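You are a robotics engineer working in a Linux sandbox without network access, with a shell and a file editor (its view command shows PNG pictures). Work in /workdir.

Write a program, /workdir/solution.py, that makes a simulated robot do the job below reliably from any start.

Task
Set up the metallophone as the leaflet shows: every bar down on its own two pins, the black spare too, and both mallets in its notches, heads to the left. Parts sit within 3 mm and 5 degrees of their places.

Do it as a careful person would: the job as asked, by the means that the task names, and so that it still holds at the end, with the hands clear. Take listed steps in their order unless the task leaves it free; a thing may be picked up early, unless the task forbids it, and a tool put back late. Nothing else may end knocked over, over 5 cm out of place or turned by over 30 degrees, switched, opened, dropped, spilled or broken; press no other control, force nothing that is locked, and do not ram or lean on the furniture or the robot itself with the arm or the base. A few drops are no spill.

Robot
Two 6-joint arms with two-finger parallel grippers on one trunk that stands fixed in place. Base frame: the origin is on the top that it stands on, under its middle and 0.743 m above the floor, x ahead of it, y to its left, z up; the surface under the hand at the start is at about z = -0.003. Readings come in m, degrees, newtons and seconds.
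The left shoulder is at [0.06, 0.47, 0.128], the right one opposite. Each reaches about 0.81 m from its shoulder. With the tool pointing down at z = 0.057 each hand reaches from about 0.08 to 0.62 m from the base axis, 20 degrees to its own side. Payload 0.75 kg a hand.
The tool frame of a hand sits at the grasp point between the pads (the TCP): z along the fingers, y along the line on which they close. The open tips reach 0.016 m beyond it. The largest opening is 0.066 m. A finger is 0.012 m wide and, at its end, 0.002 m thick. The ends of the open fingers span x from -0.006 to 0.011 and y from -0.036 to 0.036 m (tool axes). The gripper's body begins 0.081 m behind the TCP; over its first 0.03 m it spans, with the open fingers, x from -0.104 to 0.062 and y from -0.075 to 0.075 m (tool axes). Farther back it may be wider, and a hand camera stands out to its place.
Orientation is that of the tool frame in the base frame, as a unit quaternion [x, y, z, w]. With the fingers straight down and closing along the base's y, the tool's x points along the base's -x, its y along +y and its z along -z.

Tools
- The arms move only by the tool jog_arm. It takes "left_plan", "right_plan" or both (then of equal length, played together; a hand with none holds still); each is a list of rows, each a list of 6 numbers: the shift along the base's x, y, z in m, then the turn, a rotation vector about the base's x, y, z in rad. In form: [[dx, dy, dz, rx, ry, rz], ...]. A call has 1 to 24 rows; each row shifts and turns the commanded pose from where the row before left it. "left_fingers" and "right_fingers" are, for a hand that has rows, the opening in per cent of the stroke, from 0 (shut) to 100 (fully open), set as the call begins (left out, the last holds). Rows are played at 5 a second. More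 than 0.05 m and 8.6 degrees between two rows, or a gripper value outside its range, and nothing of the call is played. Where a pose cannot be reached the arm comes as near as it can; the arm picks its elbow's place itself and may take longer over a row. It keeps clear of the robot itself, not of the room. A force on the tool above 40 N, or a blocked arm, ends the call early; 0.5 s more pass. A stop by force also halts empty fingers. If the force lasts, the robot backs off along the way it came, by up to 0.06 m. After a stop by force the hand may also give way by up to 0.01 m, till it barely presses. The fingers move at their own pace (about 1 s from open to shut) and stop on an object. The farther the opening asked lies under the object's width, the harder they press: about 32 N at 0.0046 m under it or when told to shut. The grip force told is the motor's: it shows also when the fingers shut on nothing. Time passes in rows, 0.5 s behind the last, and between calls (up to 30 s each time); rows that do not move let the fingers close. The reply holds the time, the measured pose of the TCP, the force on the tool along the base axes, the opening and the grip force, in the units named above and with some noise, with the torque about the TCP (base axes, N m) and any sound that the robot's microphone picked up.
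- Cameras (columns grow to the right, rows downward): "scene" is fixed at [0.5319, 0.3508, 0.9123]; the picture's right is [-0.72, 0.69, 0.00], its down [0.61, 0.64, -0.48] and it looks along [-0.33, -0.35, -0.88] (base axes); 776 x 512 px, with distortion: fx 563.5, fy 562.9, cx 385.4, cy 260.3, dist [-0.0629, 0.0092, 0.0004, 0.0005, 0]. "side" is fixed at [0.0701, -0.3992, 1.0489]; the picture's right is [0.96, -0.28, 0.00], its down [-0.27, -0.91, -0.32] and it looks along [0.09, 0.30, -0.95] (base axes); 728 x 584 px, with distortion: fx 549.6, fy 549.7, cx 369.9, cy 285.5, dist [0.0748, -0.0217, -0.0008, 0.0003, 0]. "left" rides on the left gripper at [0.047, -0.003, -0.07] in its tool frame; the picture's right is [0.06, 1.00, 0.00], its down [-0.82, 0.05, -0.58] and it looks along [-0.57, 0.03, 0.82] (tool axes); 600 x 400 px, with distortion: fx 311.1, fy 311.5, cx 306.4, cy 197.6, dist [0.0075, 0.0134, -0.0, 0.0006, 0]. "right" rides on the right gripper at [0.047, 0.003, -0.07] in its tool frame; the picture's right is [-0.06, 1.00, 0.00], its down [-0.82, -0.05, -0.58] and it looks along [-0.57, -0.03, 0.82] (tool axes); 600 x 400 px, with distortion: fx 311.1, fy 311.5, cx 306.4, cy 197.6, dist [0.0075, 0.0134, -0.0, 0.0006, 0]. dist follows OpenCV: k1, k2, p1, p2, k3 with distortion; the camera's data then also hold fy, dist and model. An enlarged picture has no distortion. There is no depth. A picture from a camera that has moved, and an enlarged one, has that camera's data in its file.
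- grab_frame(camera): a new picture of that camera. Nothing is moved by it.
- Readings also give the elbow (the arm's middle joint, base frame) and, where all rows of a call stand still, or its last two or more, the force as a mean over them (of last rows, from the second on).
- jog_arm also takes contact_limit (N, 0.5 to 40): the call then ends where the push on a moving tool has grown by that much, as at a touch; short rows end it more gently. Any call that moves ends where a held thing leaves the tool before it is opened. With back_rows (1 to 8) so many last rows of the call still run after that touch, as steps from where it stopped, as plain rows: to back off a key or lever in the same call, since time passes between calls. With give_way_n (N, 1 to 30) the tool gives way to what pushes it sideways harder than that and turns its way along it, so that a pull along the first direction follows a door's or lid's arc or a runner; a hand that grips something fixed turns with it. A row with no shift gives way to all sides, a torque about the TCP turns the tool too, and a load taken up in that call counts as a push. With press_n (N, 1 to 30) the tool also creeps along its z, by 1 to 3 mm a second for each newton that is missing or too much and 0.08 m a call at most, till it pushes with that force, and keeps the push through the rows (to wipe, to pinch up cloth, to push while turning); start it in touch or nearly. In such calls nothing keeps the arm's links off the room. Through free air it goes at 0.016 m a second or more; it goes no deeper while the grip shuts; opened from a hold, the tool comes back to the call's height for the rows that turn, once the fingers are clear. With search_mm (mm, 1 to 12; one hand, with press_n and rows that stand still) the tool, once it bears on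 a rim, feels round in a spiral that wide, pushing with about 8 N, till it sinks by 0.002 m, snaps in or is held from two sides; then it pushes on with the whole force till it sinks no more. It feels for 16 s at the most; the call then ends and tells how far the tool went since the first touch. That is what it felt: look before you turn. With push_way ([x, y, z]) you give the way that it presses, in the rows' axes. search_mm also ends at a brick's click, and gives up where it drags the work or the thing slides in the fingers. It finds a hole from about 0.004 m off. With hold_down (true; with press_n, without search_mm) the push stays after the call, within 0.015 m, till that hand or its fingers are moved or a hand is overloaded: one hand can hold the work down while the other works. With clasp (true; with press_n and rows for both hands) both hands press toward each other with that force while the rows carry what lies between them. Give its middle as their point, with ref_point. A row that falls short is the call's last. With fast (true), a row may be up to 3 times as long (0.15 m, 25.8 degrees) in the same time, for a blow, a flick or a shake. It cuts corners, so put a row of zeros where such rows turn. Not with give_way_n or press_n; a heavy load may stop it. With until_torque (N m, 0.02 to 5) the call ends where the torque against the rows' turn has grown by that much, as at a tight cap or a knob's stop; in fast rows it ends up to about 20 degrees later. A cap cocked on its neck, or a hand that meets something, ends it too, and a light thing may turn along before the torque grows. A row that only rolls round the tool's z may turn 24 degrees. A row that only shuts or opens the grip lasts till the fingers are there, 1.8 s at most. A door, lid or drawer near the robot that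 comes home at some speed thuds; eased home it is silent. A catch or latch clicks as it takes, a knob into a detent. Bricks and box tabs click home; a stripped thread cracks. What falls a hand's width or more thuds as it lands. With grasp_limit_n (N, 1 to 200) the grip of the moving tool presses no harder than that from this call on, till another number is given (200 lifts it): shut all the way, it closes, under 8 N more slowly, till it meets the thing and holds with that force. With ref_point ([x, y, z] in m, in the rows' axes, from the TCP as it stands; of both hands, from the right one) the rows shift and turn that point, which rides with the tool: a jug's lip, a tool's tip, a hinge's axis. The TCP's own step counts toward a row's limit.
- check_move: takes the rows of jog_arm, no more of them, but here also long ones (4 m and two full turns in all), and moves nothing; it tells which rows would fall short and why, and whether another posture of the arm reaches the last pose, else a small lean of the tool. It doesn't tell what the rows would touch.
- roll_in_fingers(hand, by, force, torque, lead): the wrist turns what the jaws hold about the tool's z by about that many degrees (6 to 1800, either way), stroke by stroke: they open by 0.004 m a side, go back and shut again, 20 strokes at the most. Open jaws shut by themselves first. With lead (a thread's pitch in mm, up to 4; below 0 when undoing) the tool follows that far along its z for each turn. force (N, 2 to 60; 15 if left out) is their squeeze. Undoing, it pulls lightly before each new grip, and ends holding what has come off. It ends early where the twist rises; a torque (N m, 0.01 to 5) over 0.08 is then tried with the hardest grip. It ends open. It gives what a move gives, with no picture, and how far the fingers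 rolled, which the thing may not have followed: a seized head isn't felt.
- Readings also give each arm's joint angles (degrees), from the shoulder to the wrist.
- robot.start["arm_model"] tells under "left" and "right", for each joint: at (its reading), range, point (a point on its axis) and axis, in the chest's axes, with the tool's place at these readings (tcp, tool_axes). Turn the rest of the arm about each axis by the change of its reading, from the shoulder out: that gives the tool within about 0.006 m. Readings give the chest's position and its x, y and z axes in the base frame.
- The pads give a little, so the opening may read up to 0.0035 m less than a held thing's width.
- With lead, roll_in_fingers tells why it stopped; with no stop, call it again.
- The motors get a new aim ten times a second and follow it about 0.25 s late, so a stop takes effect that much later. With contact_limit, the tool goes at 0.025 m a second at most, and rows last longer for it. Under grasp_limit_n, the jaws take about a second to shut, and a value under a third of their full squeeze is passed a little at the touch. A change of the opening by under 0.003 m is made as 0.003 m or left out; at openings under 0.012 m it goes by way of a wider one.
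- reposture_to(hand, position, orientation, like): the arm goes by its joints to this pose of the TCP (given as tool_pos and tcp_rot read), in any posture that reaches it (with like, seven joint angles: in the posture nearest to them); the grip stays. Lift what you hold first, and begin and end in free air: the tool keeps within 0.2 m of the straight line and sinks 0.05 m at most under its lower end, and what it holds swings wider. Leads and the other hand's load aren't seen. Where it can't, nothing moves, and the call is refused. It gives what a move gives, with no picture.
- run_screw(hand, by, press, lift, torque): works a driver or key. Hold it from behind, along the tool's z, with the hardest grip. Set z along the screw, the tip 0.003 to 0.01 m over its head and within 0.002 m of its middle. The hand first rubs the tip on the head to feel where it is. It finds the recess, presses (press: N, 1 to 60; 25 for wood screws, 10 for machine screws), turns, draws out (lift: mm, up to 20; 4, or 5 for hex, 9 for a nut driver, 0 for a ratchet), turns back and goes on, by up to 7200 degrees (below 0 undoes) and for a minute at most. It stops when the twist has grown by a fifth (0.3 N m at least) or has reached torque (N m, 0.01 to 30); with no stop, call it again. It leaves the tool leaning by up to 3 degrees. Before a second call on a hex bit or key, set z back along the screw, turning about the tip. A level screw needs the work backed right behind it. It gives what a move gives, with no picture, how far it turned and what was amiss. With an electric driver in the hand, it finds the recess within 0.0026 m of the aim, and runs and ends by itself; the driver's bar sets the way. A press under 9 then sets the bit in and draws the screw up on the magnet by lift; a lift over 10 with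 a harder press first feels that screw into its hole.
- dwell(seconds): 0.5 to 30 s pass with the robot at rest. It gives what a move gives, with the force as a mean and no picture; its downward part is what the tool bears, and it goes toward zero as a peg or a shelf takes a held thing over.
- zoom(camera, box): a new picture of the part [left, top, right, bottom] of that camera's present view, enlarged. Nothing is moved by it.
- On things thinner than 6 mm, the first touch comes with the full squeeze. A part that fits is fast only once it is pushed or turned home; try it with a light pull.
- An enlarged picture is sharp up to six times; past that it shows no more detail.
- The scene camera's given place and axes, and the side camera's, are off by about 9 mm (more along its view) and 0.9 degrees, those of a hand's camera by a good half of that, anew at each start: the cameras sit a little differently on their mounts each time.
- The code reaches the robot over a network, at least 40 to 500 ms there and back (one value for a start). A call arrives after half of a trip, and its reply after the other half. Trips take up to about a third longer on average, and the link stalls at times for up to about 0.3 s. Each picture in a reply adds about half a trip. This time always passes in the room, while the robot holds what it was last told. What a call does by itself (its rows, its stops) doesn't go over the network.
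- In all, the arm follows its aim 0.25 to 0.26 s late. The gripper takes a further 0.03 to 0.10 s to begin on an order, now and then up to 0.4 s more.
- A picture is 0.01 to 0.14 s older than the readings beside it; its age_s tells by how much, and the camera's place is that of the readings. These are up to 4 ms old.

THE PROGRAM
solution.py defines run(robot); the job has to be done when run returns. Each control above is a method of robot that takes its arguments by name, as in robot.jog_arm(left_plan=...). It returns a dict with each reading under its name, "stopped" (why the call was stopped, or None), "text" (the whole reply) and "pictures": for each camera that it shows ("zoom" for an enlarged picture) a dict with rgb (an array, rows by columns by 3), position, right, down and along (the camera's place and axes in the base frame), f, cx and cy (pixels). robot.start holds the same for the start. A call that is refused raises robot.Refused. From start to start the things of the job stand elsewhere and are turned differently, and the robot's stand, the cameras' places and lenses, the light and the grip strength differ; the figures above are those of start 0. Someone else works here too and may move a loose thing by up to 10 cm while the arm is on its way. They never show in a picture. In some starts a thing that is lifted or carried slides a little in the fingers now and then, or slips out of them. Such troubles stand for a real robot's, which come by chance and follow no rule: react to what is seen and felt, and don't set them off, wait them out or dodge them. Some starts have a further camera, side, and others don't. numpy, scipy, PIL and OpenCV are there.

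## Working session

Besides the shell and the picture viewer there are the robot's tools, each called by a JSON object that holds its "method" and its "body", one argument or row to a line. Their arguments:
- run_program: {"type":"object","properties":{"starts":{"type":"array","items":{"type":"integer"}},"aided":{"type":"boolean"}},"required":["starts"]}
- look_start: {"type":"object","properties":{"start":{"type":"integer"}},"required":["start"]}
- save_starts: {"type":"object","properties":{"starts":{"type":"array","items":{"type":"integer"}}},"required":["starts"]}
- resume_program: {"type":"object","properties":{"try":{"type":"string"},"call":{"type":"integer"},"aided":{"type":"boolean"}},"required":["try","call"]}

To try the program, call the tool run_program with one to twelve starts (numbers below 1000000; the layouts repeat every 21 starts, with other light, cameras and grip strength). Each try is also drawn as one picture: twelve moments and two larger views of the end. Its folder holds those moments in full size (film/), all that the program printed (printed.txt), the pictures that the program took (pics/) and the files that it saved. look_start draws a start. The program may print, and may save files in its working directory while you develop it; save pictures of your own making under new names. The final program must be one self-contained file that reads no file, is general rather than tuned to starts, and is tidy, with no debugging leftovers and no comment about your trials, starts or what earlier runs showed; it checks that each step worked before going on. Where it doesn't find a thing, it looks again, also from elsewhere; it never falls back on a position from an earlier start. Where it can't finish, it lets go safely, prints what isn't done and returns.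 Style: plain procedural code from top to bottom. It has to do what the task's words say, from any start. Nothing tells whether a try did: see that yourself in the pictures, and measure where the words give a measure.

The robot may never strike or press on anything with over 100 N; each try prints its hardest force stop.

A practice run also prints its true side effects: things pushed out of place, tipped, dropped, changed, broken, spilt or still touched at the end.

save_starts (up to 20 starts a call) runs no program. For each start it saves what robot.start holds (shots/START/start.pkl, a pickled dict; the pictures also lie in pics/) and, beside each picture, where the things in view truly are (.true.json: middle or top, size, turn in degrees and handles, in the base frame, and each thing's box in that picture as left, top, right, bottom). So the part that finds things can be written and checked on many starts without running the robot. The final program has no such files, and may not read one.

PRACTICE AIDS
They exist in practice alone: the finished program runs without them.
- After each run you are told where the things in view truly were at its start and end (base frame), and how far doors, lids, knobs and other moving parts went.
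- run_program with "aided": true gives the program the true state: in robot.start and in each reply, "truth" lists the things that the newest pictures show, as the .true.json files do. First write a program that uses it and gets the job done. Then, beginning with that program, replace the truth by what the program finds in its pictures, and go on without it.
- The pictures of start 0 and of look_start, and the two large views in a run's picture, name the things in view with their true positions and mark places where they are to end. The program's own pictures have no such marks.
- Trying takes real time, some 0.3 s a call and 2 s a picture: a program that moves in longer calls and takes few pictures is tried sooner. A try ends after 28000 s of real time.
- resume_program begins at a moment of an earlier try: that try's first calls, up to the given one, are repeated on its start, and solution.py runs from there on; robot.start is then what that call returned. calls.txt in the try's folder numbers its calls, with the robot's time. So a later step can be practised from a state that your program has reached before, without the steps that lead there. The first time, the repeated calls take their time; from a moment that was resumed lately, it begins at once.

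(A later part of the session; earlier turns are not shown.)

```bash
cd /workdir; cat src/d_arm.py src/e_find.py
```

```text
# ---------------------------------------------------------------- the arms

STROKE, TIP = 0.066, np.array([0.0025, 0.0, 0.016])
LINK, WRIST, FOLDED, REACH, ELBOW_ROOM = 0.303, 0.2, 0.172, 0.592, 0.028
DOWN = np.diag([-1.0, 1.0, -1.0])
TRAVEL, MIDDLE = 0.088, 0.3
POSTS = [(15, 0.32, 0.25, 24), (35, 0.22, 0.25, 28), (78, 0.24, 0.25, 28), (52, 0.41, 0.25, 18)]


class Setback(Exception):
    """A step didn't work out; the job goes on from what is then seen."""


def make_arm(robot, name):
    """offset is what the true joint angles have more than the read ones; side is where each joint is in its play."""
    model, start = robot.start['arm_model'][name], robot.start
    live = [k for k, (low, high) in enumerate(model['range']) if high > low]
    chest = pose(start['chest position'], np.array(start['chest axes']).T)
    home = pose(model['tcp'], Rotation.from_matrix(np.array(model['tool_axes']).T).as_matrix())
    arm = SimpleNamespace(robot=robot, name=name, live=live, zero=np.radians(model['at'])[live], home=chest @ home,
                          limits=np.radians(model['range'])[live], points=moved(chest, model['point'])[live],
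                          axes=unit(np.array(model['axis'])[live] @ chest[:3, :3].T), offset=np.zeros(6),
                          side=np.zeros(6), held=None, grip=None, move=None, parked=False, adrift=True, finger_fits=[],
                          posts=list(POSTS))
    note_readings(arm, start)
    arm.mount = arm.told_mount = inv(tool_pose(arm)) @ view_of(start['pictures'][name]).T
    return arm


def note_readings(arm, reply):
    read = pose(reply[arm.name + '_tool_pos'], Rotation.from_quat(reply[arm.name + '_tcp_rot']).as_matrix())
    arm.joints = solve_joints(arm, read, np.radians(reply[arm.name + '_joint angles'])[arm.live])
    arm.width = reply[arm.name + '_gripper_width']


def tool_at(arm, joints):
    """The tool's pose at these joint angles, and how it shifts and turns with each of them."""
    T, axes, points = np.eye(4), [], []
    for axis, point, angle in zip(arm.axes, arm.points, joints - arm.zero):
        axes.append(T[:3, :3] @ axis)
        points.append(moved(T, point))
        R = cv2.Rodrigues(axis * angle)[0]
        T = T @ pose(point - R @ point, R)
    T = T @ arm.home
    return T, np.r_[np.cross(axes, T[:3, 3] - points).T, np.transpose(axes)]


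def tool_pose(arm):
    return tool_at(arm, arm.joints + arm.offset)[0]


def step_between(A, B):
    """The shift and the turn, both in the base's axes, that lead from one pose to another."""
    return np.r_[B[:3, 3] - A[:3, 3], turn_of(B @ inv(A))]


def solve_joints(arm, T, joints):
    """The joint angles near the given ones that bring the tool nearest to T."""
    for _ in range(30):
        here, J = tool_at(arm, joints)
        miss = step_between(here, T)
        if norm(miss) < 1e-5:
            break
        change = np.linalg.solve(J.T @ J + 1e-5 * np.eye(6), J.T @ miss)
        joints = joints + change / max(1, np.abs(change).max() / 0.4)
    return joints


def wrist_of(arm, T):
    """The way from the shoulder to the wrist, for one tool pose or an array of them."""
    return T[..., :3, 3] - WRIST * T[..., :3, 2] - arm.points[1]


def stretch(arm, T):
    return norm(wrist_of(arm, T))


def elbow_out(arm, T):
    """How far the elbow of a folded arm swings out beyond the robot's side, where a wall may be."""
    wrist = wrist_of(arm, T)
    slope = np.arcsin(unit(wrist)[..., 2]) + np.arccos(np.minimum(norm(wrist) / (2 * LINK), 1))
    return LINK * np.minimum(np.cos(slope), 0) * unit(wrist[..., :2])[..., 1] * np.sign(arm.points[1, 1])


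def within_limits(arm, joints, margin):
    return np.all((joints > arm.limits[:, 0] + margin) & (joints < arm.limits[:, 1] - margin))


def joints_for(arm, T, margin=2 * DEG):
    """The joint readings that put the tool at T with the elbow up, or None."""
    if not FOLDED < stretch(arm, T) < REACH + 5 * MM:
        return None
    x, y, _ = wrist_of(arm, T)
    joints = np.r_[np.arctan2(y, x) * arm.axes[0, 2], np.radians([15, 75, 0, 90, 0])]
    joints[5] = yaw_of(inv(tool_at(arm, joints)[0]) @ T) * (arm.axes[5] @ arm.home[:3, 2])
    joints = wrap(solve_joints(arm, T, joints) - arm.offset)
    return joints if within_limits(arm, joints, margin) else None


def jog(arm, rows, opening=None):
    order = {arm.name + '_plan': [[float(v) for v in row] for row in rows]}
    if opening is not None:
        order[arm.name + '_fingers'] = float(np.clip(100 * opening / STROKE, 0, 100))
    reply = arm.robot.jog_arm(**order)
    note_readings(arm, reply)
    arm.parked = False
    if reply['stopped']:
        arm.side = np.zeros(6)
        raise Setback('the %s arm was stopped: %s' % (arm.name, reply['stopped']))


def play_and_sag(arm, joints):
    """How far friction makes each joint trail its command, and how far the arm's weight bends it."""
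    lever = norm((tool_at(arm, joints)[0][:3, 3] - arm.points[1])[:2])
    return np.radians([0.33, 0.33 + 0.85 * lever, 0.4, 0.18, 0.18, 0.33]), np.radians([0, 1.7 * lever, 0.6, 0, 0, 0])


def aim_for(arm, joints, side):
    """The command that leaves the joints at these angles when they bear on this side of their play."""
    play, sag = play_and_sag(arm, joints)
    return joints + play * side - sag


def line(arm, start, end, bow=0.0, turn_midway=False):
    """Tool poses along a line from one joint command to another; the line may bow along x."""
    first, last = (tool_at(arm, aim)[0][:3, 3] for aim in (start, end))
    poses = []
    for u in np.linspace(0, 1, 25):
        shares = np.r_[[u] * 5, np.clip(3 * u - 1, 0, 1) if turn_midway else u]
        position = first + u * (last - first) + (4 * u * (1 - u) * bow, 0, 0)
        poses.append(pose(position, tool_at(arm, start + shares * (end - start))[0][:3, :3]))
    return poses


def rows_along(poses, pace, least=2):
    """Rows that lead along some poses, easing in and out; pace is their mean length."""
    steps = np.array([step_between(a, b) for a, b in zip(poses, poses[1:])])
    way = np.r_[0, np.cumsum(np.maximum(norm(steps[:, :3]) / pace, norm(steps[:, 3:]) / (5 * DEG)) + 1e-9)]
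    t = np.linspace(0, 1, max(least, int(np.ceil(way[-1]))) + 1)
    stops = []
    for at in np.interp(t * t * (3 - 2 * t) * way[-1], way, np.arange(len(way))):
        k = min(int(at), len(steps) - 1)
        stops.append(pose(poses[k][:3, 3] + (at - k) * steps[k, :3], turn((at - k) * steps[k, 3:]) @ poses[k][:3, :3]))
    return [step_between(a, b) for a, b in zip(stops, stops[1:])]


def play_rows(arm, rows, settle, opening=None):
    rows = rows + [np.zeros(6)] * settle
    first = (len(rows) - 1) % 24 + 1
    jog(arm, rows[:first], opening)
    for k in range(first, len(rows), 24):
        jog(arm, rows[k:k + 24])


def take_up(arm, side):
    """Rows that bring the joints to bear on one side of their play without moving them."""
    if np.abs(side - arm.side).max() < 0.05:
        return []
    return rows_along(line(arm, aim_for(arm, arm.joints, arm.side), aim_for(arm, arm.joints, side)), 0.02, 3)


def joints_near(arm, T):
    goal = solve_joints(arm, T, arm.joints + arm.offset) - arm.offset
    if stretch(arm, T) > REACH + 8 * MM or not within_limits(arm, goal, 0):
        raise Setback('the %s arm is at the end of its reach' % arm.name)
    return goal


def go(arm, T, pace=0.012, settle=4):
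    """A short straight move of the tool; a joint is not reversed for a trifle."""
    start, change = arm.joints, joints_near(arm, T) - arm.joints
    change[(change * arm.side <= 0) & (np.abs(change) < 0.12 * DEG)] = 0
    side = np.where(change == 0, arm.side, np.sign(change))
    rows = rows_along(line(arm, aim_for(arm, start, side), aim_for(arm, start + change, side)), pace)
    play_rows(arm, take_up(arm, side) + rows, settle)
    arm.side = side


def come_down(arm, T, gain=1.0):
    """An exact move: its last stretch is straight down, and on it the joints bear on the same side every time."""
    goal = joints_near(arm, T)
    fall = goal - solve_joints(arm, shifted(T, UP * 8 * MM), goal + arm.offset) + arm.offset
    goal, side = arm.joints + gain * (goal - arm.joints), np.where(np.abs(fall) > 0.05 * DEG, np.sign(fall), 1.0)
    aims = [aim_for(arm, arm.joints, arm.side), aim_for(arm, goal - fall - 0.15 * DEG * side, -side),
            aim_for(arm, goal - fall, side), aim_for(arm, goal, side)]
    rows = [row for a, b, least in zip(aims, aims[1:], (4, 2, 5)) for row in rows_along(line(arm, a, b), 0.012, least)]
    play_rows(arm, rows, 4)
    arm.side = side


def lowest_point(arm, T):
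    tip = moved(T, TIP)[2]
    return tip if arm.held is None else min(tip, moved(T @ arm.grip, arm.held.ends)[:, 2].min() - arm.held.belly)


def lifted(arm, T, height=TRAVEL, like=()):
    """A tool pose raised till the hand and its load are at a height.

    It gives way to or from the shoulder, so that the arm is no more stretched or folded than is safe or than at some poses.
    """
    reach = max([REACH + 4 * MM] + [stretch(arm, other) for other in like])
    room = max([ELBOW_ROOM + 6 * MM] + [elbow_out(arm, other) for other in like or [T]])
    T = shifted(T, UP * max(height - lowest_point(arm, T), 0))
    outward = unit(wrist_of(arm, T) * [1, 1, 0]) * MM
    while stretch(arm, T) > reach and T[2, 3] < arm.points[1, 2] + 0.3:
        T = shifted(T, -outward)
    while elbow_out(arm, T) > room:
        T = shifted(T, outward)
    return T


def rise(arm, height=TRAVEL, settle=0):
    here = tool_pose(arm)
    if lowest_point(arm, here) < height - 0.012:
        go(arm, lifted(arm, here, height), 0.015, settle=settle)


def travel(arm, T, settle=4):
    """Takes the tool over the things to T, clear of what stands around the table's middle.

    Empty fingers are opened on the way, and a mallet is turned midway.
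    """
    goal = joints_for(arm, T)
    if goal is None:
        raise Setback('the %s arm does not reach there' % arm.name)
    rise(arm)
    side = np.where(np.abs(goal - arm.joints) > 0.1 * DEG, np.sign(goal - arm.joints), arm.side)
    a, b = tool_pose(arm)[:3, 3], T[:3, 3]
    unwieldy = arm.held is not None and not arm.held.is_bar and abs(goal[5] - arm.joints[5]) > 30 * DEG
    bow = (MIDDLE - (a[0] + b[0]) / 2) * np.clip((abs(a[1] - b[1]) - 0.1) / 0.3 + unwieldy, 0, 0.6)
    aim = aim_for(arm, goal, side)
    poses = line(arm, aim_for(arm, arm.joints, arm.side), aim, bow, unwieldy)
    floor = min(lowest_point(arm, poses[0]), lowest_point(arm, poses[-1]))
    humps = 0.04 * unwieldy * np.sin(np.linspace(0, np.pi, len(poses)))
    poses = [lifted(arm, stop, floor + hump, (poses[0], poses[-1])) for stop, hump in zip(poses, humps)]
    play_rows(arm, rows_along(poses, 0.03), settle, None if arm.held else STROKE)
    play, sag = play_and_sag(arm, goal)
    arm.side = np.clip((aim + sag - arm.joints) / play, -1, 1)
    if norm(step_between(tool_pose(arm), T)[:3]) > 0.04:
        raise Setback('the %s arm did not get there' % arm.name)


def stance(arm, azimuth, radius, height, lean=0):
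    """The tool at a distance from the shoulder, its camera looking outward; azimuth (inward) and lean are in degrees."""
    way = -np.sign(arm.points[1, 1]) * azimuth * DEG
    x, y, _ = arm.points[1] + radius * np.array([np.cos(way), np.sin(way), 0])
    return pose((x, y, height), turn(UP * way) @ turn((0, lean * DEG, 0)) @ DOWN)


def park(arm):
    if not arm.parked:
        travel(arm, stance(arm, 7, 0.27, 0.22), 0)
        arm.parked = True


def look(arm):
    """A picture from the hand, placed where the camera is believed to be."""
    view = view_of(arm.robot.grab_frame(camera=arm.name)['pictures'][arm.name])
    arm.joints = solve_joints(arm, view.T @ inv(arm.told_mount), arm.joints)
    view.T = tool_pose(arm) @ arm.mount
    hide_fingers(view, arm.mount, arm.width if arm.held is None else arm.held.width - MM)
    return view


# ---------------------------------------------------------------- finding the things in a picture

HUES = {'red': 3, 'orange': 24, 'yellow': 47, 'green': 120, 'teal': 183, 'blue': 224, 'purple': 268}
TABLE = np.array([[-0.15, -0.68], [0.78, 0.68]])


def top_view(view, tones, area, height, step):
    """A level plane as seen from above: three channels of tone and one that is 1 where the picture shows it."""
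    x, y = (np.arange(low, high, step) for low, high in np.transpose(area))
    points = moved(inv(view.T), np.stack(np.broadcast_arrays(x[None], y[:, None], height), -1)).astype(np.float32)
    pixels = project(view, points)
    seen = in_sight(view, pixels) & (points[..., 2] > 0.4 * norm(points))
    image = np.dstack([sample(cv2.GaussianBlur(tones, (0, 0), 0.6), pixels), seen.astype(np.float32)])
    return SimpleNamespace(image=image, corner=np.asarray(area[0]), step=step, height=height)


def strips(top, centres, yaws, across, along):
    """The top view on a grid (mm) about each of many places; the axes are place, along, across, channel."""
    side, way = np.c_[np.cos(yaws), np.sin(yaws)], np.c_[-np.sin(yaws), np.cos(yaws)]
    offsets = way[:, None, None] * np.reshape(along, (-1, 1, 1)) + side[:, None, None] * np.reshape(across, (-1, 1))
    return sample(top.image, (centres[:, None, None] + offsets * MM - top.corner) / top.step)


def apart(places, scores, distance, count):
    """Indices of the best places that lie at least some distance from each other."""
    order, kept = np.argsort(-scores), []
    while len(order) and len(kept) < count:
        kept.append(order[0])
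        order = order[norm(places[order] - places[order[0]]) > distance]
    return np.array(kept, int)


def bar_signs(top, centres, yaws, along, width):
    """Row by row along supposed bars: both sides show, an end shows, a hole or letter shows; and the tone there."""
    offsets = width / 2 + np.array([-2.8, 3, 7])
    grid = strips(top, centres, yaws, np.r_[-offsets[::-1], 0, offsets], along)
    far_left, near_left, left, middle, right, near_right, far_right = np.moveaxis(grid[..., :3], 2, 0)
    sides = np.minimum(np.maximum(norm(left - near_left), norm(left - far_left)),
                       np.maximum(norm(right - near_right), norm(right - far_right))) - norm(left - right)
    end = np.minimum(*(norm(np.roll(line, 2, 1) - np.roll(line, -2, 1)) for line in (left, right))) - 0.04
    peak = (end.clip(0) / cv2.dilate(end.clip(0.01), np.ones((1, 7), np.uint8))) ** 2
    inside = (left + right) / 2
    spot = norm(middle - inside) - norm(left - right) / 2 - 0.03
    signs = np.stack([np.clip(sides / 0.15, 0, 1), np.clip(end / 0.15, 0, 1) * peak, np.clip(spot / 0.1, 0, 1)], -1)
    seen = grid[:, :, 1:-1, 3].min(2) > 0.99
    return np.where(seen[..., None], signs, np.float32([0.45, 0.05, 0.05])), inside, seen


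def bar_pattern(length, along):
    """Weights of those signs for a bar of this length (mm)."""
    reach = np.abs(along)
    ends, holes, letter = np.abs(reach - length / 2), np.abs(reach - NODE * length), reach < 5
    bare = (reach < length / 2 - 6) & (reach > 10)
    parts = [(0, 0.4, reach < length / 2), (0, -0.1, (reach > length / 2 + 3) & (ends < 14)), (1, 0.3, ends < 1.6),
             (1, -0.8, bare), (2, 0.2, holes < 1.6), (2, 0.15, letter), (2, -0.4, bare & (holes > 6))]
    weights = np.zeros((len(along), 3), np.float32)
    for channel, weight, rows in parts:
        weights[:, channel] += weight * rows / rows.sum()
    return weights


def colour_misfit(tones, colour, white):
    """0 where a pale tone is that of a bar of this colour, rising to 1 where it can't be."""
    rgb = ((np.exp(tones @ np.linalg.inv(OPPONENT.T)) - 14) @ np.linalg.inv(PALER)).clip(1) / white
    hue, strength, bright = cv2.cvtColor(rgb[None].astype(np.float32), cv2.COLOR_RGB2HSV)[0].T
    if colour == 'black':
        return np.clip((strength - 0.3) / 0.25, 0, 1) + np.clip((bright - 0.6) / 0.3, 0, 1)
    off = np.abs((hue - HUES[colour] + 180) % 360 - 180) / (7 if HUES[colour] < 60 else 13)
    return np.clip(0.08 * off ** 2, 0, 1) + np.clip((0.3 - strength) / 0.15, 0, 1)


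def white_of(view):
    """The colour of the light, taken from the pale parts of a picture."""
    pixels = view.rgb[::4, ::4].reshape(-1, 3).astype(float) + 1
    pale = pixels[pixels.min(1) >= np.percentile(pixels.min(1), 88)].mean(0)
    return pale.mean() * (pale / pale.mean()) ** 0.5


def ink_on(view, T):
    """How much each spot in the middle of a bar's face differs from its paint, or None if that is hidden."""
    x, y = np.meshgrid(np.arange(-8, 8.1, 0.5), np.arange(9, -9.1, -0.5))
    pixels = project(view, moved(inv(view.T) @ T, np.stack([x, y, x * 0 + BAR_THICK / 2], -1) * MM))
    patch = sample(view.pale, pixels)
    return norm(patch - np.median(patch[[0, -1]], (0, 1))) if in_sight(view, pixels[4:-4, 4:-4]).all() else None


def letter_way(view, T, bar):
    """Above 0 if the bar's letter stands as T has it, below 0 if it stands on its head, 0 if it can't be read."""
    ink = ink_on(view, T)
    if ink is None or ink.max() < 0.1:
        return 0.0
    drawn = cv2.putText(np.zeros((120, 220), np.uint8), bar.letter, (15, 100), cv2.FONT_HERSHEY_SIMPLEX, 3.5, 255, 13)
    crops = []
    for image in (ink, drawn):
        left, high, wide, tall = cv2.boundingRect((image > 0.5 * image.max()).astype(np.uint8))
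        crop = cv2.resize(image[high:high + tall, left:left + wide].astype(np.float32), (12, 12), interpolation=cv2.INTER_AREA)
        crops.append((crop - crop[::-1, ::-1]).ravel())
    return float(unit(crops[0]) @ unit(crops[1]))


def find_bars(view, area, bars, height, width=BAR_WIDTH):
    """Where each of these bars seems to lie within an area of the table: a list of (bar, pose, score).

    A bar that stands on edge is found with a smaller width (mm).
    """
    top = top_view(view, view.pale, area, height, 1.25 * MM)
    smooth = cv2.GaussianBlur(top.image[..., :3], (0, 0), 0.8)
    dx, dy = (cv2.Sobel(smooth, cv2.CV_32F, *order) / 8 for order in ((1, 0), (0, 1)))
    twice = [cv2.GaussianBlur(part.sum(2), (0, 0), 3) for part in (2 * dx * dy, dx * dx - dy * dy)]
    edges = cv2.Canny(np.int16(dx * 1000), np.int16(dy * 1000), 15, 30, L2gradient=True)
    at = np.argwhere((edges > 0) & (top.image[..., 3] > 0))
    if len(at) < 30:
        return []
    row, column = at[np.random.default_rng(0).permutation(len(at))[:min(len(at) // 2, 15000)]].T
    yaws = np.tile(np.arctan2(*twice)[row, column] / 2, 2)
    centres = np.tile(np.c_[column, row] * top.step + top.corner, (2, 1))
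    centres += np.c_[np.cos(yaws), np.sin(yaws)] * np.repeat([1, -1], len(row))[:, None] * width / 2 * MM
    signs, inside, seen = bar_signs(top, centres, yaws, np.linspace(-33, 33, 10), width)
    white, tones = white_of(view), np.median(inside, 1)
    uneven = np.median(norm(inside - tones[:, None]), 1)
    best = []
    for colour in {bar.colour for bar in bars}:
        merit = signs[..., 0].mean(1) - 4 * uneven - colour_misfit(tones, colour, white) - 0.3 * (1 - seen.mean(1))
        best += [k for k in apart(centres, merit, 0.018, 14) if merit[k] > 0.1]
    if not best:
        return []
    best = np.unique(best)
    shift, swing = (part.ravel() for part in np.meshgrid(np.array([-1.5, 0, 1.5]) * MM, np.arange(-4, 4.1, 1.6) * DEG))
    yaws = (yaws[best, None] + swing).ravel()
    centres = np.repeat(centres[best], len(shift), 0) + np.c_[np.cos(yaws), np.sin(yaws)] * np.tile(shift, len(best))[:, None]
    along = np.arange(-170, 170.1, 1.25)
    signs, inside, seen = bar_signs(top, centres, yaws, along, width)
    found = []
    for bar in bars:
        middles = along[np.abs(along) < min(bar.length / MM / 2, 70)]
        patterns = np.array([bar_pattern(bar.length / MM, along - middle).ravel() for middle in middles])
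        scores = signs.reshape(len(signs), -1) @ patterns.T
        middle = middles[scores.argmax(1)]
        rows = np.rint((middle[:, None] + np.linspace(-0.43, 0.43, 14) * bar.length / MM - along[0]) / 1.25).astype(int)
        rows = (np.arange(len(rows))[:, None], rows)
        tones = np.ma.median(np.ma.masked_array(inside[rows], np.repeat(~seen[rows][..., None], 3, 2)), 1).filled(0)
        scores = scores.max(1) - 0.5 * colour_misfit(tones, bar.colour, white)
        places = centres + np.c_[-np.sin(yaws), np.cos(yaws)] * middle[:, None] * MM
        for k in apart(places, scores, 0.02, 2):
            found.append((bar, flat(*places[k], height - BAR_THICK / 2 * MM, yaws[k]), scores[k]))
    return best_claims(found, 0.015)


def best_claims(found, distance):
    """Of (thing, pose, score) entries, the best choice that has no thing twice and no two things in one place."""
    places, things, claims = [], [], {}
    for thing, T, score in sorted(found, key=lambda entry: -entry[2]):
        if score > 0.3:
            near = [k for k, (other, place) in enumerate(places) if gap_between(T, other, place) < distance]
            places += [] if near else [(thing, T)]
            things += [] if thing.name in things else [thing.name]
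            claims.setdefault((near[0] if near else len(places) - 1, things.index(thing.name)), (thing, T, score))
    worth = np.zeros((len(places), len(things)))
    for key, (_, _, score) in claims.items():
        worth[key] = score - 0.3
    return [claims[key] for key in zip(*linear_sum_assignment(-worth)) if key in claims]


def gap_between(T, other, place):
    """How far a pose is from the core of a thing that lies at some place."""
    x, y, _ = moved(inv(level(place)), T[:3, 3])
    return np.hypot(x, max(abs(y) - 0.3 * other.length, 0) if other.is_bar else y)


def find_mallets(view, area, mallets, height):
    """Where mallets seem to lie, each a blue ball with a stick on it: a list of (mallet, pose, score)."""
    top, blueness = top_view(view, view.tone, area, height, 1.25 * MM), np.float32([0, -0.25, -1])
    blue = np.clip(top.image[..., :3] @ blueness, -0.15, 0.3) * top.image[..., 3]
    blob = cv2.GaussianBlur(blue, (0, 0), 5) - cv2.GaussianBlur(blue, (0, 0), 10)
    peaks = np.argwhere((blob == cv2.dilate(blob, np.ones((11, 11), np.uint8))) & (blob > 0.05))
    found, yaws = [], np.arange(0, 360, 0.75) * DEG
    circle = np.c_[np.cos(yaws), np.sin(yaws), 0 * yaws][::12]
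    for row, column in peaks[np.argsort(-blob[tuple(peaks.T)])[:16]]:
        centre = np.array([column, row]) * top.step + top.corner
        head = moved(inv(view.T), [*centre, height])
        facing = circle @ turn(np.cross(UP, unit(head))).T
        rings = sample(view.tone, project(view, head + np.reshape([3, 7, 15, 19], (4, 1, 1)) * MM * facing))
        rings = np.clip(rings @ blueness / 0.15, 0, 1).mean(1)
        roundness = rings[:2].mean() - rings[2:].mean()
        if roundness < 0.6:
            continue
        grid = strips(top, np.tile(centre, (len(yaws), 1)), yaws, np.arange(-10, 10.1, 2), np.arange(22, 225, 7))
        line = grid[:, :, 3:8, :3]
        one, two = line - grid[:, :, 0:5, :3], line - grid[:, :, 6:11, :3]
        ridge = np.clip(np.sqrt(np.sum(one * two, -1).clip(0)) / 0.08, 0, 1)
        ridge *= (norm(line - np.median(line, 1, keepdims=True)) < 0.2) & (line[..., 2] > 0.15)
        ridge *= line[..., 0] > np.percentile(view.tone[::4, ::4, 0], 90) - 0.35
        merit = np.where(grid[:, :, 3:8, 3] > 0.99, ridge, 0.35).mean(1)
        k, shift = np.unravel_index(merit.argmax(), merit.shape)
        T = flat(*centre, height, yaws[k]) @ pose(((shift - 2) * MM, 0, 0))
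        found += [(mallet, T, merit[k, shift] * min(1, roundness + 0.1)) for mallet in mallets]
    return best_claims(found, 0.012)


def find_frame(view, area, shape):
    """The frame's pose and the fit that backs it, or None."""
    step, size, redness = 2.5 * MM, 180, np.float32([-0.15, 1, -0.4])
    top = top_view(view, view.tone, np.add(area, [[-size / 2 * step], [size / 2 * step]]), FELT * MM, step)

    def detail(image):
        return np.clip(cv2.GaussianBlur(image, (0, 0), 1) - cv2.GaussianBlur(image, (0, 0), 4), -0.1, 0.1)

    drawn = np.full((size, size), tone(COLOURS['wood']) @ redness, np.float32)
    for s in sorted((s for s in shape if s.kind == 'box'), key=lambda s: s.c[2]):
        corners = (s.c + np.array([(1, 1, 1), (1, -1, 1), (-1, -1, 1), (-1, 1, 1)]) @ s.A.T)[:, :2] / step + size / 2
        cv2.fillConvexPoly(drawn, np.int32(corners * 16), float(tone(COLOURS[s.colour]) @ redness), shift=4)
    seen = cv2.erode(top.image[..., 3], np.ones((5, 5), np.uint8))
    image, drawn, places, scores = detail(top.image[..., :3] @ redness) * seen, detail(drawn), [], []
    for yaw in np.arange(0, 360, 2.5):
        pattern = cv2.warpAffine(drawn, cv2.getRotationMatrix2D((size / 2, size / 2), -yaw, 1), (size, size))
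        _, score, _, at = cv2.minMaxLoc(cv2.matchTemplate(image, pattern, cv2.TM_CCORR))
        places.append([*(np.add(at, size / 2) * step + top.corner), 0.1 * np.cos(yaw * DEG), 0.1 * np.sin(yaw * DEG)])
        scores.append(score)
    places, fits = np.array(places), []
    for x, y, cos, sin in places[apart(places, np.array(scores), 0.012, 4)]:
        T = flat(x, y, 0, np.arctan2(sin, cos))
        fits.append(fit_pose(view, inv(view.T) @ T, shape, doubt([9, 3, 5], [1.5, 1.5, 1.2], pose((0, 0.027, 0.04)))))
    fit = max(fits, key=lambda fit: fit.support * fit.count)
    return fit if fit.support > 0.5 and fit.count > 40 else None
```

```bash
cd /workdir; cat src/f_sight.py
```

```text
# ---------------------------------------------------------------- keeping track of where the things are

SURE, HEIGHTS = 0.7, (0.018, 0.003, 0.034, 0.052)
ON_EDGE = list(product((0.011, 0.026, 0.053), (13, 7)))


def around(T, reach):
    return np.array([T[:2, 3] - reach, T[:2, 3] + reach])


def scenery(job, but=None):
    """The frame with the parts that sit on it, in the frame's axes."""
    seated = [part for part in job.parts if part.rest is not None and part is not but]
    return job.frame_shape + [s for part in seated for s in placed(part.shape, part.rest, 0.2)]


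def over_frame(job, T, margin):
    return np.all(np.abs(moved(inv(job.frame), T[:3, 3])[:2]) < np.add((0.19, 0.118), margin))


def take_turn(job, arm):
    for other in job.arms:
        if other is not arm:
            park(other)


def aligned(job, view):
    """A picture from afar, its camera placed so that the frame is where it is believed to be."""
    if not job.frame_in_doubt:
        fit = fit_pose(view, inv(view.T) @ job.frame, scenery(job), doubt(10, 1.0, inv(job.frame) @ view.T))
        if fit.support > 0.5 and fit.count > 40:
            view.T = job.frame @ inv(fit.T)
    return view


def all_views(job, near=None):
    """Pictures of the table, one by one: from the fixed cameras, then from the hands, nearest to a pose first.

    A post that the arm doesn't get to is not tried again.
    """
    for arm in job.arms:
        park(arm)
    for camera in job.cameras:
        yield view_of(job.robot.grab_frame(camera=camera)['pictures'][camera])
    posts = [(arm, post, stance(arm, *post)) for arm in job.arms for post in arm.posts]
    if near is not None:
        posts.sort(key=lambda entry: norm(entry[2][:2, 3] - near[:2, 3]))
    for arm, post, T in posts:
        take_turn(job, arm)
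        arm.posts.remove(post)
        travel(arm, T)
        arm.posts.append(post)
        yield look(arm)


def locate_frame(job):
    for view in all_views(job, flat(MIDDLE, 0, 0)):
        fit = find_frame(view, TABLE, scenery(job))
        if fit is not None:
            T = view.T @ fit.T
            job.frame, job.frame_in_doubt = flat(*T[:2, 3], 0, yaw_of(T)), False
            for arm in job.arms:
                arm.adrift = True
            return
    raise Setback('the frame is not to be seen')


def wrong_colour(view, shape, covers):
    """How much of the bars of a shape (camera's axes) shows another colour than their own, from 0 to 1."""
    spots, misfits = np.array(list(product((-0.6, 0.6), np.linspace(-0.9, 0.9, 10), (1,)))), [np.zeros(3)]
    for s in shape:
        if s.kind == 'box' and s.colour in HUES:
            points = s.c + spots @ s.A.T
            pixels = project(view, points)
            seen = in_sight(view, pixels) & (first_hit(covers, points, -1)[1] > 1)
            misfits.append(colour_misfit(sample(view.pale, pixels[None])[0], s.colour, white_of(view))[seen])
    return np.concatenate(misfits).clip(0, 1).mean()


def fit_frame(view, T, shape, cov, covers):
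    fit = fit_pose(view, T, shape, cov, covers)
    fit.merit = fit.support - 0.3 * wrong_colour(view, placed(shape, fit.T), covers)
    return fit


def sight_frame(job, arm, view, scale):
    """Fits the frame in a hand's picture and corrects the arm's offsets by it; tells whether the frame was there.

    One pin is like the next, so after a long move the fit has to beat those that are one pin off.
    """
    covers = [] if arm.held is None else placed(arm.held.shape, inv(arm.mount) @ arm.grip)
    for part in job.parts:
        if part.rest is None and part is not arm.held and part.score >= SURE and over_frame(job, part.T, 0):
            covers += placed(part.shape, inv(view.T) @ part.T)
    T, shape, cov = inv(view.T) @ job.frame, scenery(job), doubt(3, 0.8, inv(job.frame) @ tool_pose(arm))
    near, wide = (3.5, 6) if arm.adrift else (scale, 3)
    fit = fit_frame(view, T, shape, cov * near ** 2, covers)
    if fit.support < 0.72:
        rival = fit_frame(view, T, shape, cov * wide ** 2, covers)
        fit = rival if rival.merit > fit.merit + 0.1 and rival.support > 0.62 and rival.count > 30 else fit
    if scale >= 1:
        rivals = [fit_frame(view, fit.T @ pose((step * MM, 0, 0)), shape, cov / 2, covers) for step in (-PITCH, PITCH)]
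        rival = max(rivals, key=lambda rival: rival.merit)
        fit = rival if rival.merit > fit.merit + 0.08 and rival.support > 0.62 and rival.count > max(fit.count, 60) else fit
    if fit.support < (0.62 if arm.adrift else 0.45) or fit.count < 30 * arm.adrift or fit.off > 6:
        return False
    view.T, arm.adrift = job.frame @ inv(fit.T), False
    arm.offset = solve_joints(arm, view.T @ inv(arm.mount), arm.joints + arm.offset) - arm.joints
    return True


def need_frame(job, arm, view, scale):
    if not sight_frame(job, arm, view, scale):
        job.frame_in_doubt = True
        raise Setback('the frame is not where it was')


def sight_fingers(arm, view):
    """Finds how the camera sits on the hand by where it shows the empty fingers."""
    view.hidden[:] = 0
    cov = doubt(np.array([4, 3.5, 6]), 0.4, arm.told_mount)
    arm.finger_fits.append(fit_pose(view, inv(arm.told_mount), finger_outline(arm.width), cov))
    best = max(fit.support for fit in arm.finger_fits)
    errors = [twist_of(inv(fit.T @ arm.told_mount)) for fit in arm.finger_fits if fit.support >= 0.8 * best]
    arm.mount = arm.told_mount @ twist(np.median(errors, 0))
    view.T = tool_pose(arm) @ arm.mount
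    hide_fingers(view, arm.mount, arm.width)


def calibrate(job, arm):
    """Finds how the arm's readings err by looking at the frame from high above, then from nearer."""
    take_turn(job, arm)
    x, y, _ = (job.frame[:3, 3] - arm.points[1]) * [1, -np.sign(arm.points[1, 1]), 1]
    seen = 0
    for swing, short, height in ((0, 0.12, 0.2), (-6, 0.09, 0.16), (0, 0.06, 0.13)):
        radius = min(np.hypot(x, y) - (0 if arm.held else short), 0.5)
        travel(arm, stance(arm, min(np.arctan2(y, x) / DEG + swing, 72), radius, height))
        view = look(arm)
        if arm.held is None and len(arm.finger_fits) < 3:
            sight_fingers(arm, view)
        seen += sight_frame(job, arm, view, 1.2)
    if seen < 2:
        job.frame_in_doubt = True
        raise Setback('the %s hand does not see the frame where it should be' % arm.name)


def vacant(job, part, T):
    """Whether a pose is other than that of a like part that sits in its seat."""
    seats = [job.frame @ other.rest for other in job.parts if other.rest is not None and other.colour == part.colour]
    return not any(abs(seat[:3, 1] @ T[:3, 1]) > 0.99 and np.all(np.abs(moved(inv(seat), T[:3, 3])[:2]) < (0.012, 0.04))
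                   for seat in seats)


def spot(job, view, area, part, height, width=BAR_WIDTH):
    """Runs the finder for all parts of one kind; a list of (part, pose, score) for those that are still loose."""
    if part.is_bar:
        found = find_bars(view, area, [other for other in job.parts if other.is_bar], height + part.thick / 2, width)
        return [(bar, T @ flat(0, 0, 0, np.pi * (letter_way(view, T, bar) < 0)), score) for bar, T, score in found
                if bar.rest is None and vacant(job, bar, T)]
    mallets = sorted((other for other in job.parts if not other.is_bar), key=lambda other: other is not part)
    found = [(T, score) for _, T, score in find_mallets(view, area, mallets, height) if vacant(job, part, T)]
    found.sort(key=lambda entry: -entry[1] if part.T is None else norm(entry[0][:2, 3] - part.T[:2, 3]))
    return [(mallet, T, score) for mallet, (T, score) in zip(mallets, found) if mallet.rest is None]


def note_places(job, view, part):
    """Keeps the best place seen so far for each part.

    Heights other than the racks' are tried for this part alone, and a bar that has strayed may stand on edge.
    """
    sweeps = [(TABLE, height, BAR_WIDTH) for height in HEIGHTS]
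    if part.is_bar and part.strayed_from is not None:
        sweeps += [(around(part.strayed_from, 0.25), height, width) for height, width in ON_EDGE]
    for area, height, width in sweeps:
        for thing, T, score in spot(job, view, area, part, height, width):
            score += 0 if height == HEIGHTS[0] else -1 if thing is not part else -0.05 if width == BAR_WIDTH else 0.07
            if score > thing.score and all(norm(T[:2, 3] - place) > 0.015 for place in thing.ruled_out):
                thing.T, thing.score = T, score
        if part.score >= SURE:
            return


def search(job, part):
    """Looks for a part from one place after another till it is fairly sure where that lies."""
    near, part.score = part.T, 0.0
    for view in all_views(job, near):
        note_places(job, aligned(job, view), part)
        if part.score >= SURE:
            return
    if part.score < 0.5 or part.T[0, 3] > job.frame[0, 3] + 0.25:
        part.score, part.ruled_out = 0.0, []
        raise Setback('the %s is not to be seen' % part.name)
    part.score = SURE


def fit_part(job, view, part, T, shift, tilt, depth=0):
    """Fits a part expected at T; that may be off by shift and tilt in its own axes, and by depth along the line of sight."""
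    others = placed(scenery(job, part), inv(view.T) @ job.frame) if over_frame(job, T, 0.1) else []
    middle = part.keys.mean(0) * 0.6
    cov = doubt(np.array(shift), np.array(tilt) * [1, 1 if part.is_bar else 0.01, 1], pose(middle))
    sight = unit(moved(inv(T), view.T[:3, 3]) - middle) * depth * MM
    cov[:3, :3] += np.outer(sight, sight)
    fit = fit_pose(view, inv(view.T) @ T, part.shape, cov, others, 'wood' if part.is_bar else 'shade')
    fit.T = view.T @ fit.T
    fit.found = fit.support > 0.66 and fit.count > 12 and fit.off < 6
    if fit.found:
        backing = [fit.good[fit.edges.owner == k] for k in range(len(part.shape))]
        fit.found = all(good.mean() > 0.35 for good in backing if len(good) > 9)
    return fit


def lie_of(part, T):
    """How a part that was fitted at T is taken to lie: a slight roll is taken for none."""
    return T if part.is_bar and abs(T[2, 0]) > 0.12 else level(T)


def worth(job, view, part, fit):
    """How well a fit stands for a loose part. A bar's face has to show its colour, sheen or not, and no stray marks."""
    if not fit.found or not vacant(job, part, fit.T):
        return 0.0
    if not part.is_bar:
        return merit_of(fit)
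    along = np.arange(4 * MM - part.length / 2, part.length / 2 - 4 * MM, MM)
    face = np.stack(np.broadcast_arrays(np.array([-7.2, -1.5, 1.5, 7.2]) * MM, along[:, None], part.belly), -1)
    pixels = project(view, moved(inv(view.T) @ fit.T, face))
    seen = in_sight(view, pixels).all(1)
    left, one, two, right = np.moveaxis(sample(view.pale, pixels)[seen], 1, 0)
    if seen.sum() < 20 or np.percentile(colour_misfit(np.r_[left, right], part.colour, white_of(view)), 30) > 0.8:
        return 0.0
    marks = np.maximum(norm(one - (left + right) / 2), norm(two - (left + right) / 2)) - norm(left - right) > 0.25
    reach = np.abs(along[seen])
    bare = (reach > 0.011) & (np.abs(reach - part.keys[1, 1]) > (0.022 if over_frame(job, fit.T, 0) else 0.006))
    return merit_of(fit) - 0.25 * (np.sum(marks & bare) > 2)


def guesses(job, view, part):
    """Fits of a part, the likeliest first, each with the other things that the finder saw beside it."""
    if misfit(part, part.T, job.frame @ part.seat)[0] < 8 * MM:
        shift, tilt = ((1, 1.5, 0.8), (0.8, 1, 1)) if part.is_bar else ((1.5, 4, 0.4), (0.3, 1, 1))
        fit = fit_part(job, view, part, job.frame @ part.seat, shift, tilt)
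        fit.support += 0.06
        yield fit, []
    for k, height in enumerate((*(part.T[2, 3] + np.array([0, 9, -9]) * MM), *HEIGHTS[1:])):
        found = spot(job, view, around(part.T, 0.19), part, height)
        for thing, T, _ in found:
            if thing is part:
                yield fit_part(job, view, part, T, (2, 3, 2), (7, 3, 1.5), 8), found
        if k == 1:
            yield fit_part(job, view, part, part.T, (7, 8, 8), (10, 5, 6)), found


def rolled_fits(job, view, bar, best):
    """Fits of a bar that leans or stands on edge, given the best fit of it lying flat, if there is one."""
    starts, rolls = [level(best.T)] if best else [], (12, 25)
    if not best or best.support < 0.87:
        found = [(score, T) for height, width in ON_EDGE
                 for thing, T, score in spot(job, view, around(bar.T, 0.14), bar, height, width) if thing is bar]
        found.sort(key=lambda entry: 2 * gap_between(entry[1], bar, bar.T) - entry[0])
        starts, rolls = starts + [T for _, T in found[:2]], (12, 25, 45, 65, 90)
        yield from (fit_part(job, view, bar, rolled(level(bar.T), roll), (8, 8, 7), (6, 8, 8)) for roll in (-90, 90))
    for T, roll, side in product(starts, rolls, (-1, 1)):
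        yield fit_part(job, view, bar, rolled(T, side * roll), (2, 4, 2), (5, 5, 1 + roll / 15), 8)


def sight_part(job, view, part):
    """Finds a part near where it is believed to be in a hand's picture, and its neighbours too."""
    best, most, seen = None, 0.64, []
    for fit, found in guesses(job, view, part):
        merit = worth(job, view, part, fit)
        if merit > most:
            best, most, seen = fit, merit, found
        if most > 0.87:
            break
    if part.is_bar and (part.strayed_from is not None or part.missed):
        for fit in rolled_fits(job, view, part, best):
            merit = worth(job, view, part, fit) - 0.012
            if merit > max(most, 0.75) and fit.count > 40:
                best, most = fit, merit
    if best is None:
        return False
    part.T, part.score = lie_of(part, best.T), 1.0
    for thing, T, score in seen:
        if thing is not part and score > 0.5 and gap_between(T, part, part.T) < 0.07:
            fit = fit_part(job, view, thing, T, (2, 3, 2), (10, 3, 1.5), 8)
            elsewhere = thing.score >= SURE and gap_between(fit.T, thing, thing.T) > 0.03
            if worth(job, view, thing, fit) > (0.9 if elsewhere else 0.75) and gap_between(fit.T, part, part.T) > 0.012:
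                thing.T, thing.score = level(fit.T), max(thing.score, score)
    return True


def sight_again(job, arm, part):
    """Brings the pose of a part under the open hand up to date; tells whether it showed."""
    view = look(arm)
    for wide in (1, 2.5):
        fit = fit_part(job, view, part, part.T, (2 * wide, 2 * wide, 2), (2 * wide, 2, wide), 3 * wide)
        if fit.found:
            part.T = lie_of(part, fit.T)
            return True
    return False


def sight_offered(job, arm, bar, afresh):
    """The pose of a bar that the other hand holds up before this one."""
    view, starts = look(arm), [bar.T]
    if afresh:
        upright = SimpleNamespace(**{**vars(view), 'T': inv(bar.T) @ view.T})
        for _, T, _ in find_bars(upright, around(pose(), 0.14), [bar], bar.belly):
            starts.append(bar.T @ T @ flat(0, 0, 0, np.pi * (T[1, 1] < 0)))
    fits = [fit_part(job, view, bar, T, (wide, wide, wide), (wide / 2, 2, wide / 2), wide)
            for T in starts for wide in ((4, 10) if afresh else (2, 5))]
    fit = max(fits, key=merit_of)
    if fit.support < 0.55 or fit.count < 40:
        raise Setback('the %s hand does not see the %s' % (arm.name, bar.name))
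    bar.T = fit.T
    return bar.T


def read_letter(view, bar):
    """Settles which way round a bar lies; one that shows no letter lies face down."""
    ink = ink_on(view, bar.T)
    if ink is not None:
        bar.face_down = np.percentile(np.ptp(ink[:, 6:-6], axis=0), 70) < 0.15
    if letter_way(view, bar.T, bar) < -0.3:
        bar.T = bar.T @ flat(0, 0, 0, np.pi)


def sight_load(job, arm, view, scale):
    """Measures how the held part sits in the fingers; it may have slid or tipped."""
    tool, fits = view.T @ inv(arm.mount), []
    for wide in (scale, 3, 8):
        shift, tilt = (0.7, 2.5 * wide, min(1.2 * wide, 4)), (3 * wide, 0.3, 0.7)
        fits.append(fit_part(job, view, arm.held, tool @ arm.grip, shift, tilt))
        if fits[-1].found and fits[-1].support > 0.86:
            break
    fit = max(fits, key=lambda fit: fit.found + fit.support + 0.05 * (fit is fits[0]))
    if not fit.found:
        raise Setback('the %s is not seen in the fingers' % arm.held.name)
    arm.grip = inv(tool) @ fit.T


def misfit(part, T, goal):
    """How far a part's keys are from their places at a goal: the larger sideways miss, and their two heights."""
    miss = moved(T, part.keys) - moved(goal, part.keys)
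    return norm(miss[:, :2]).max(), miss[:, 2]
```

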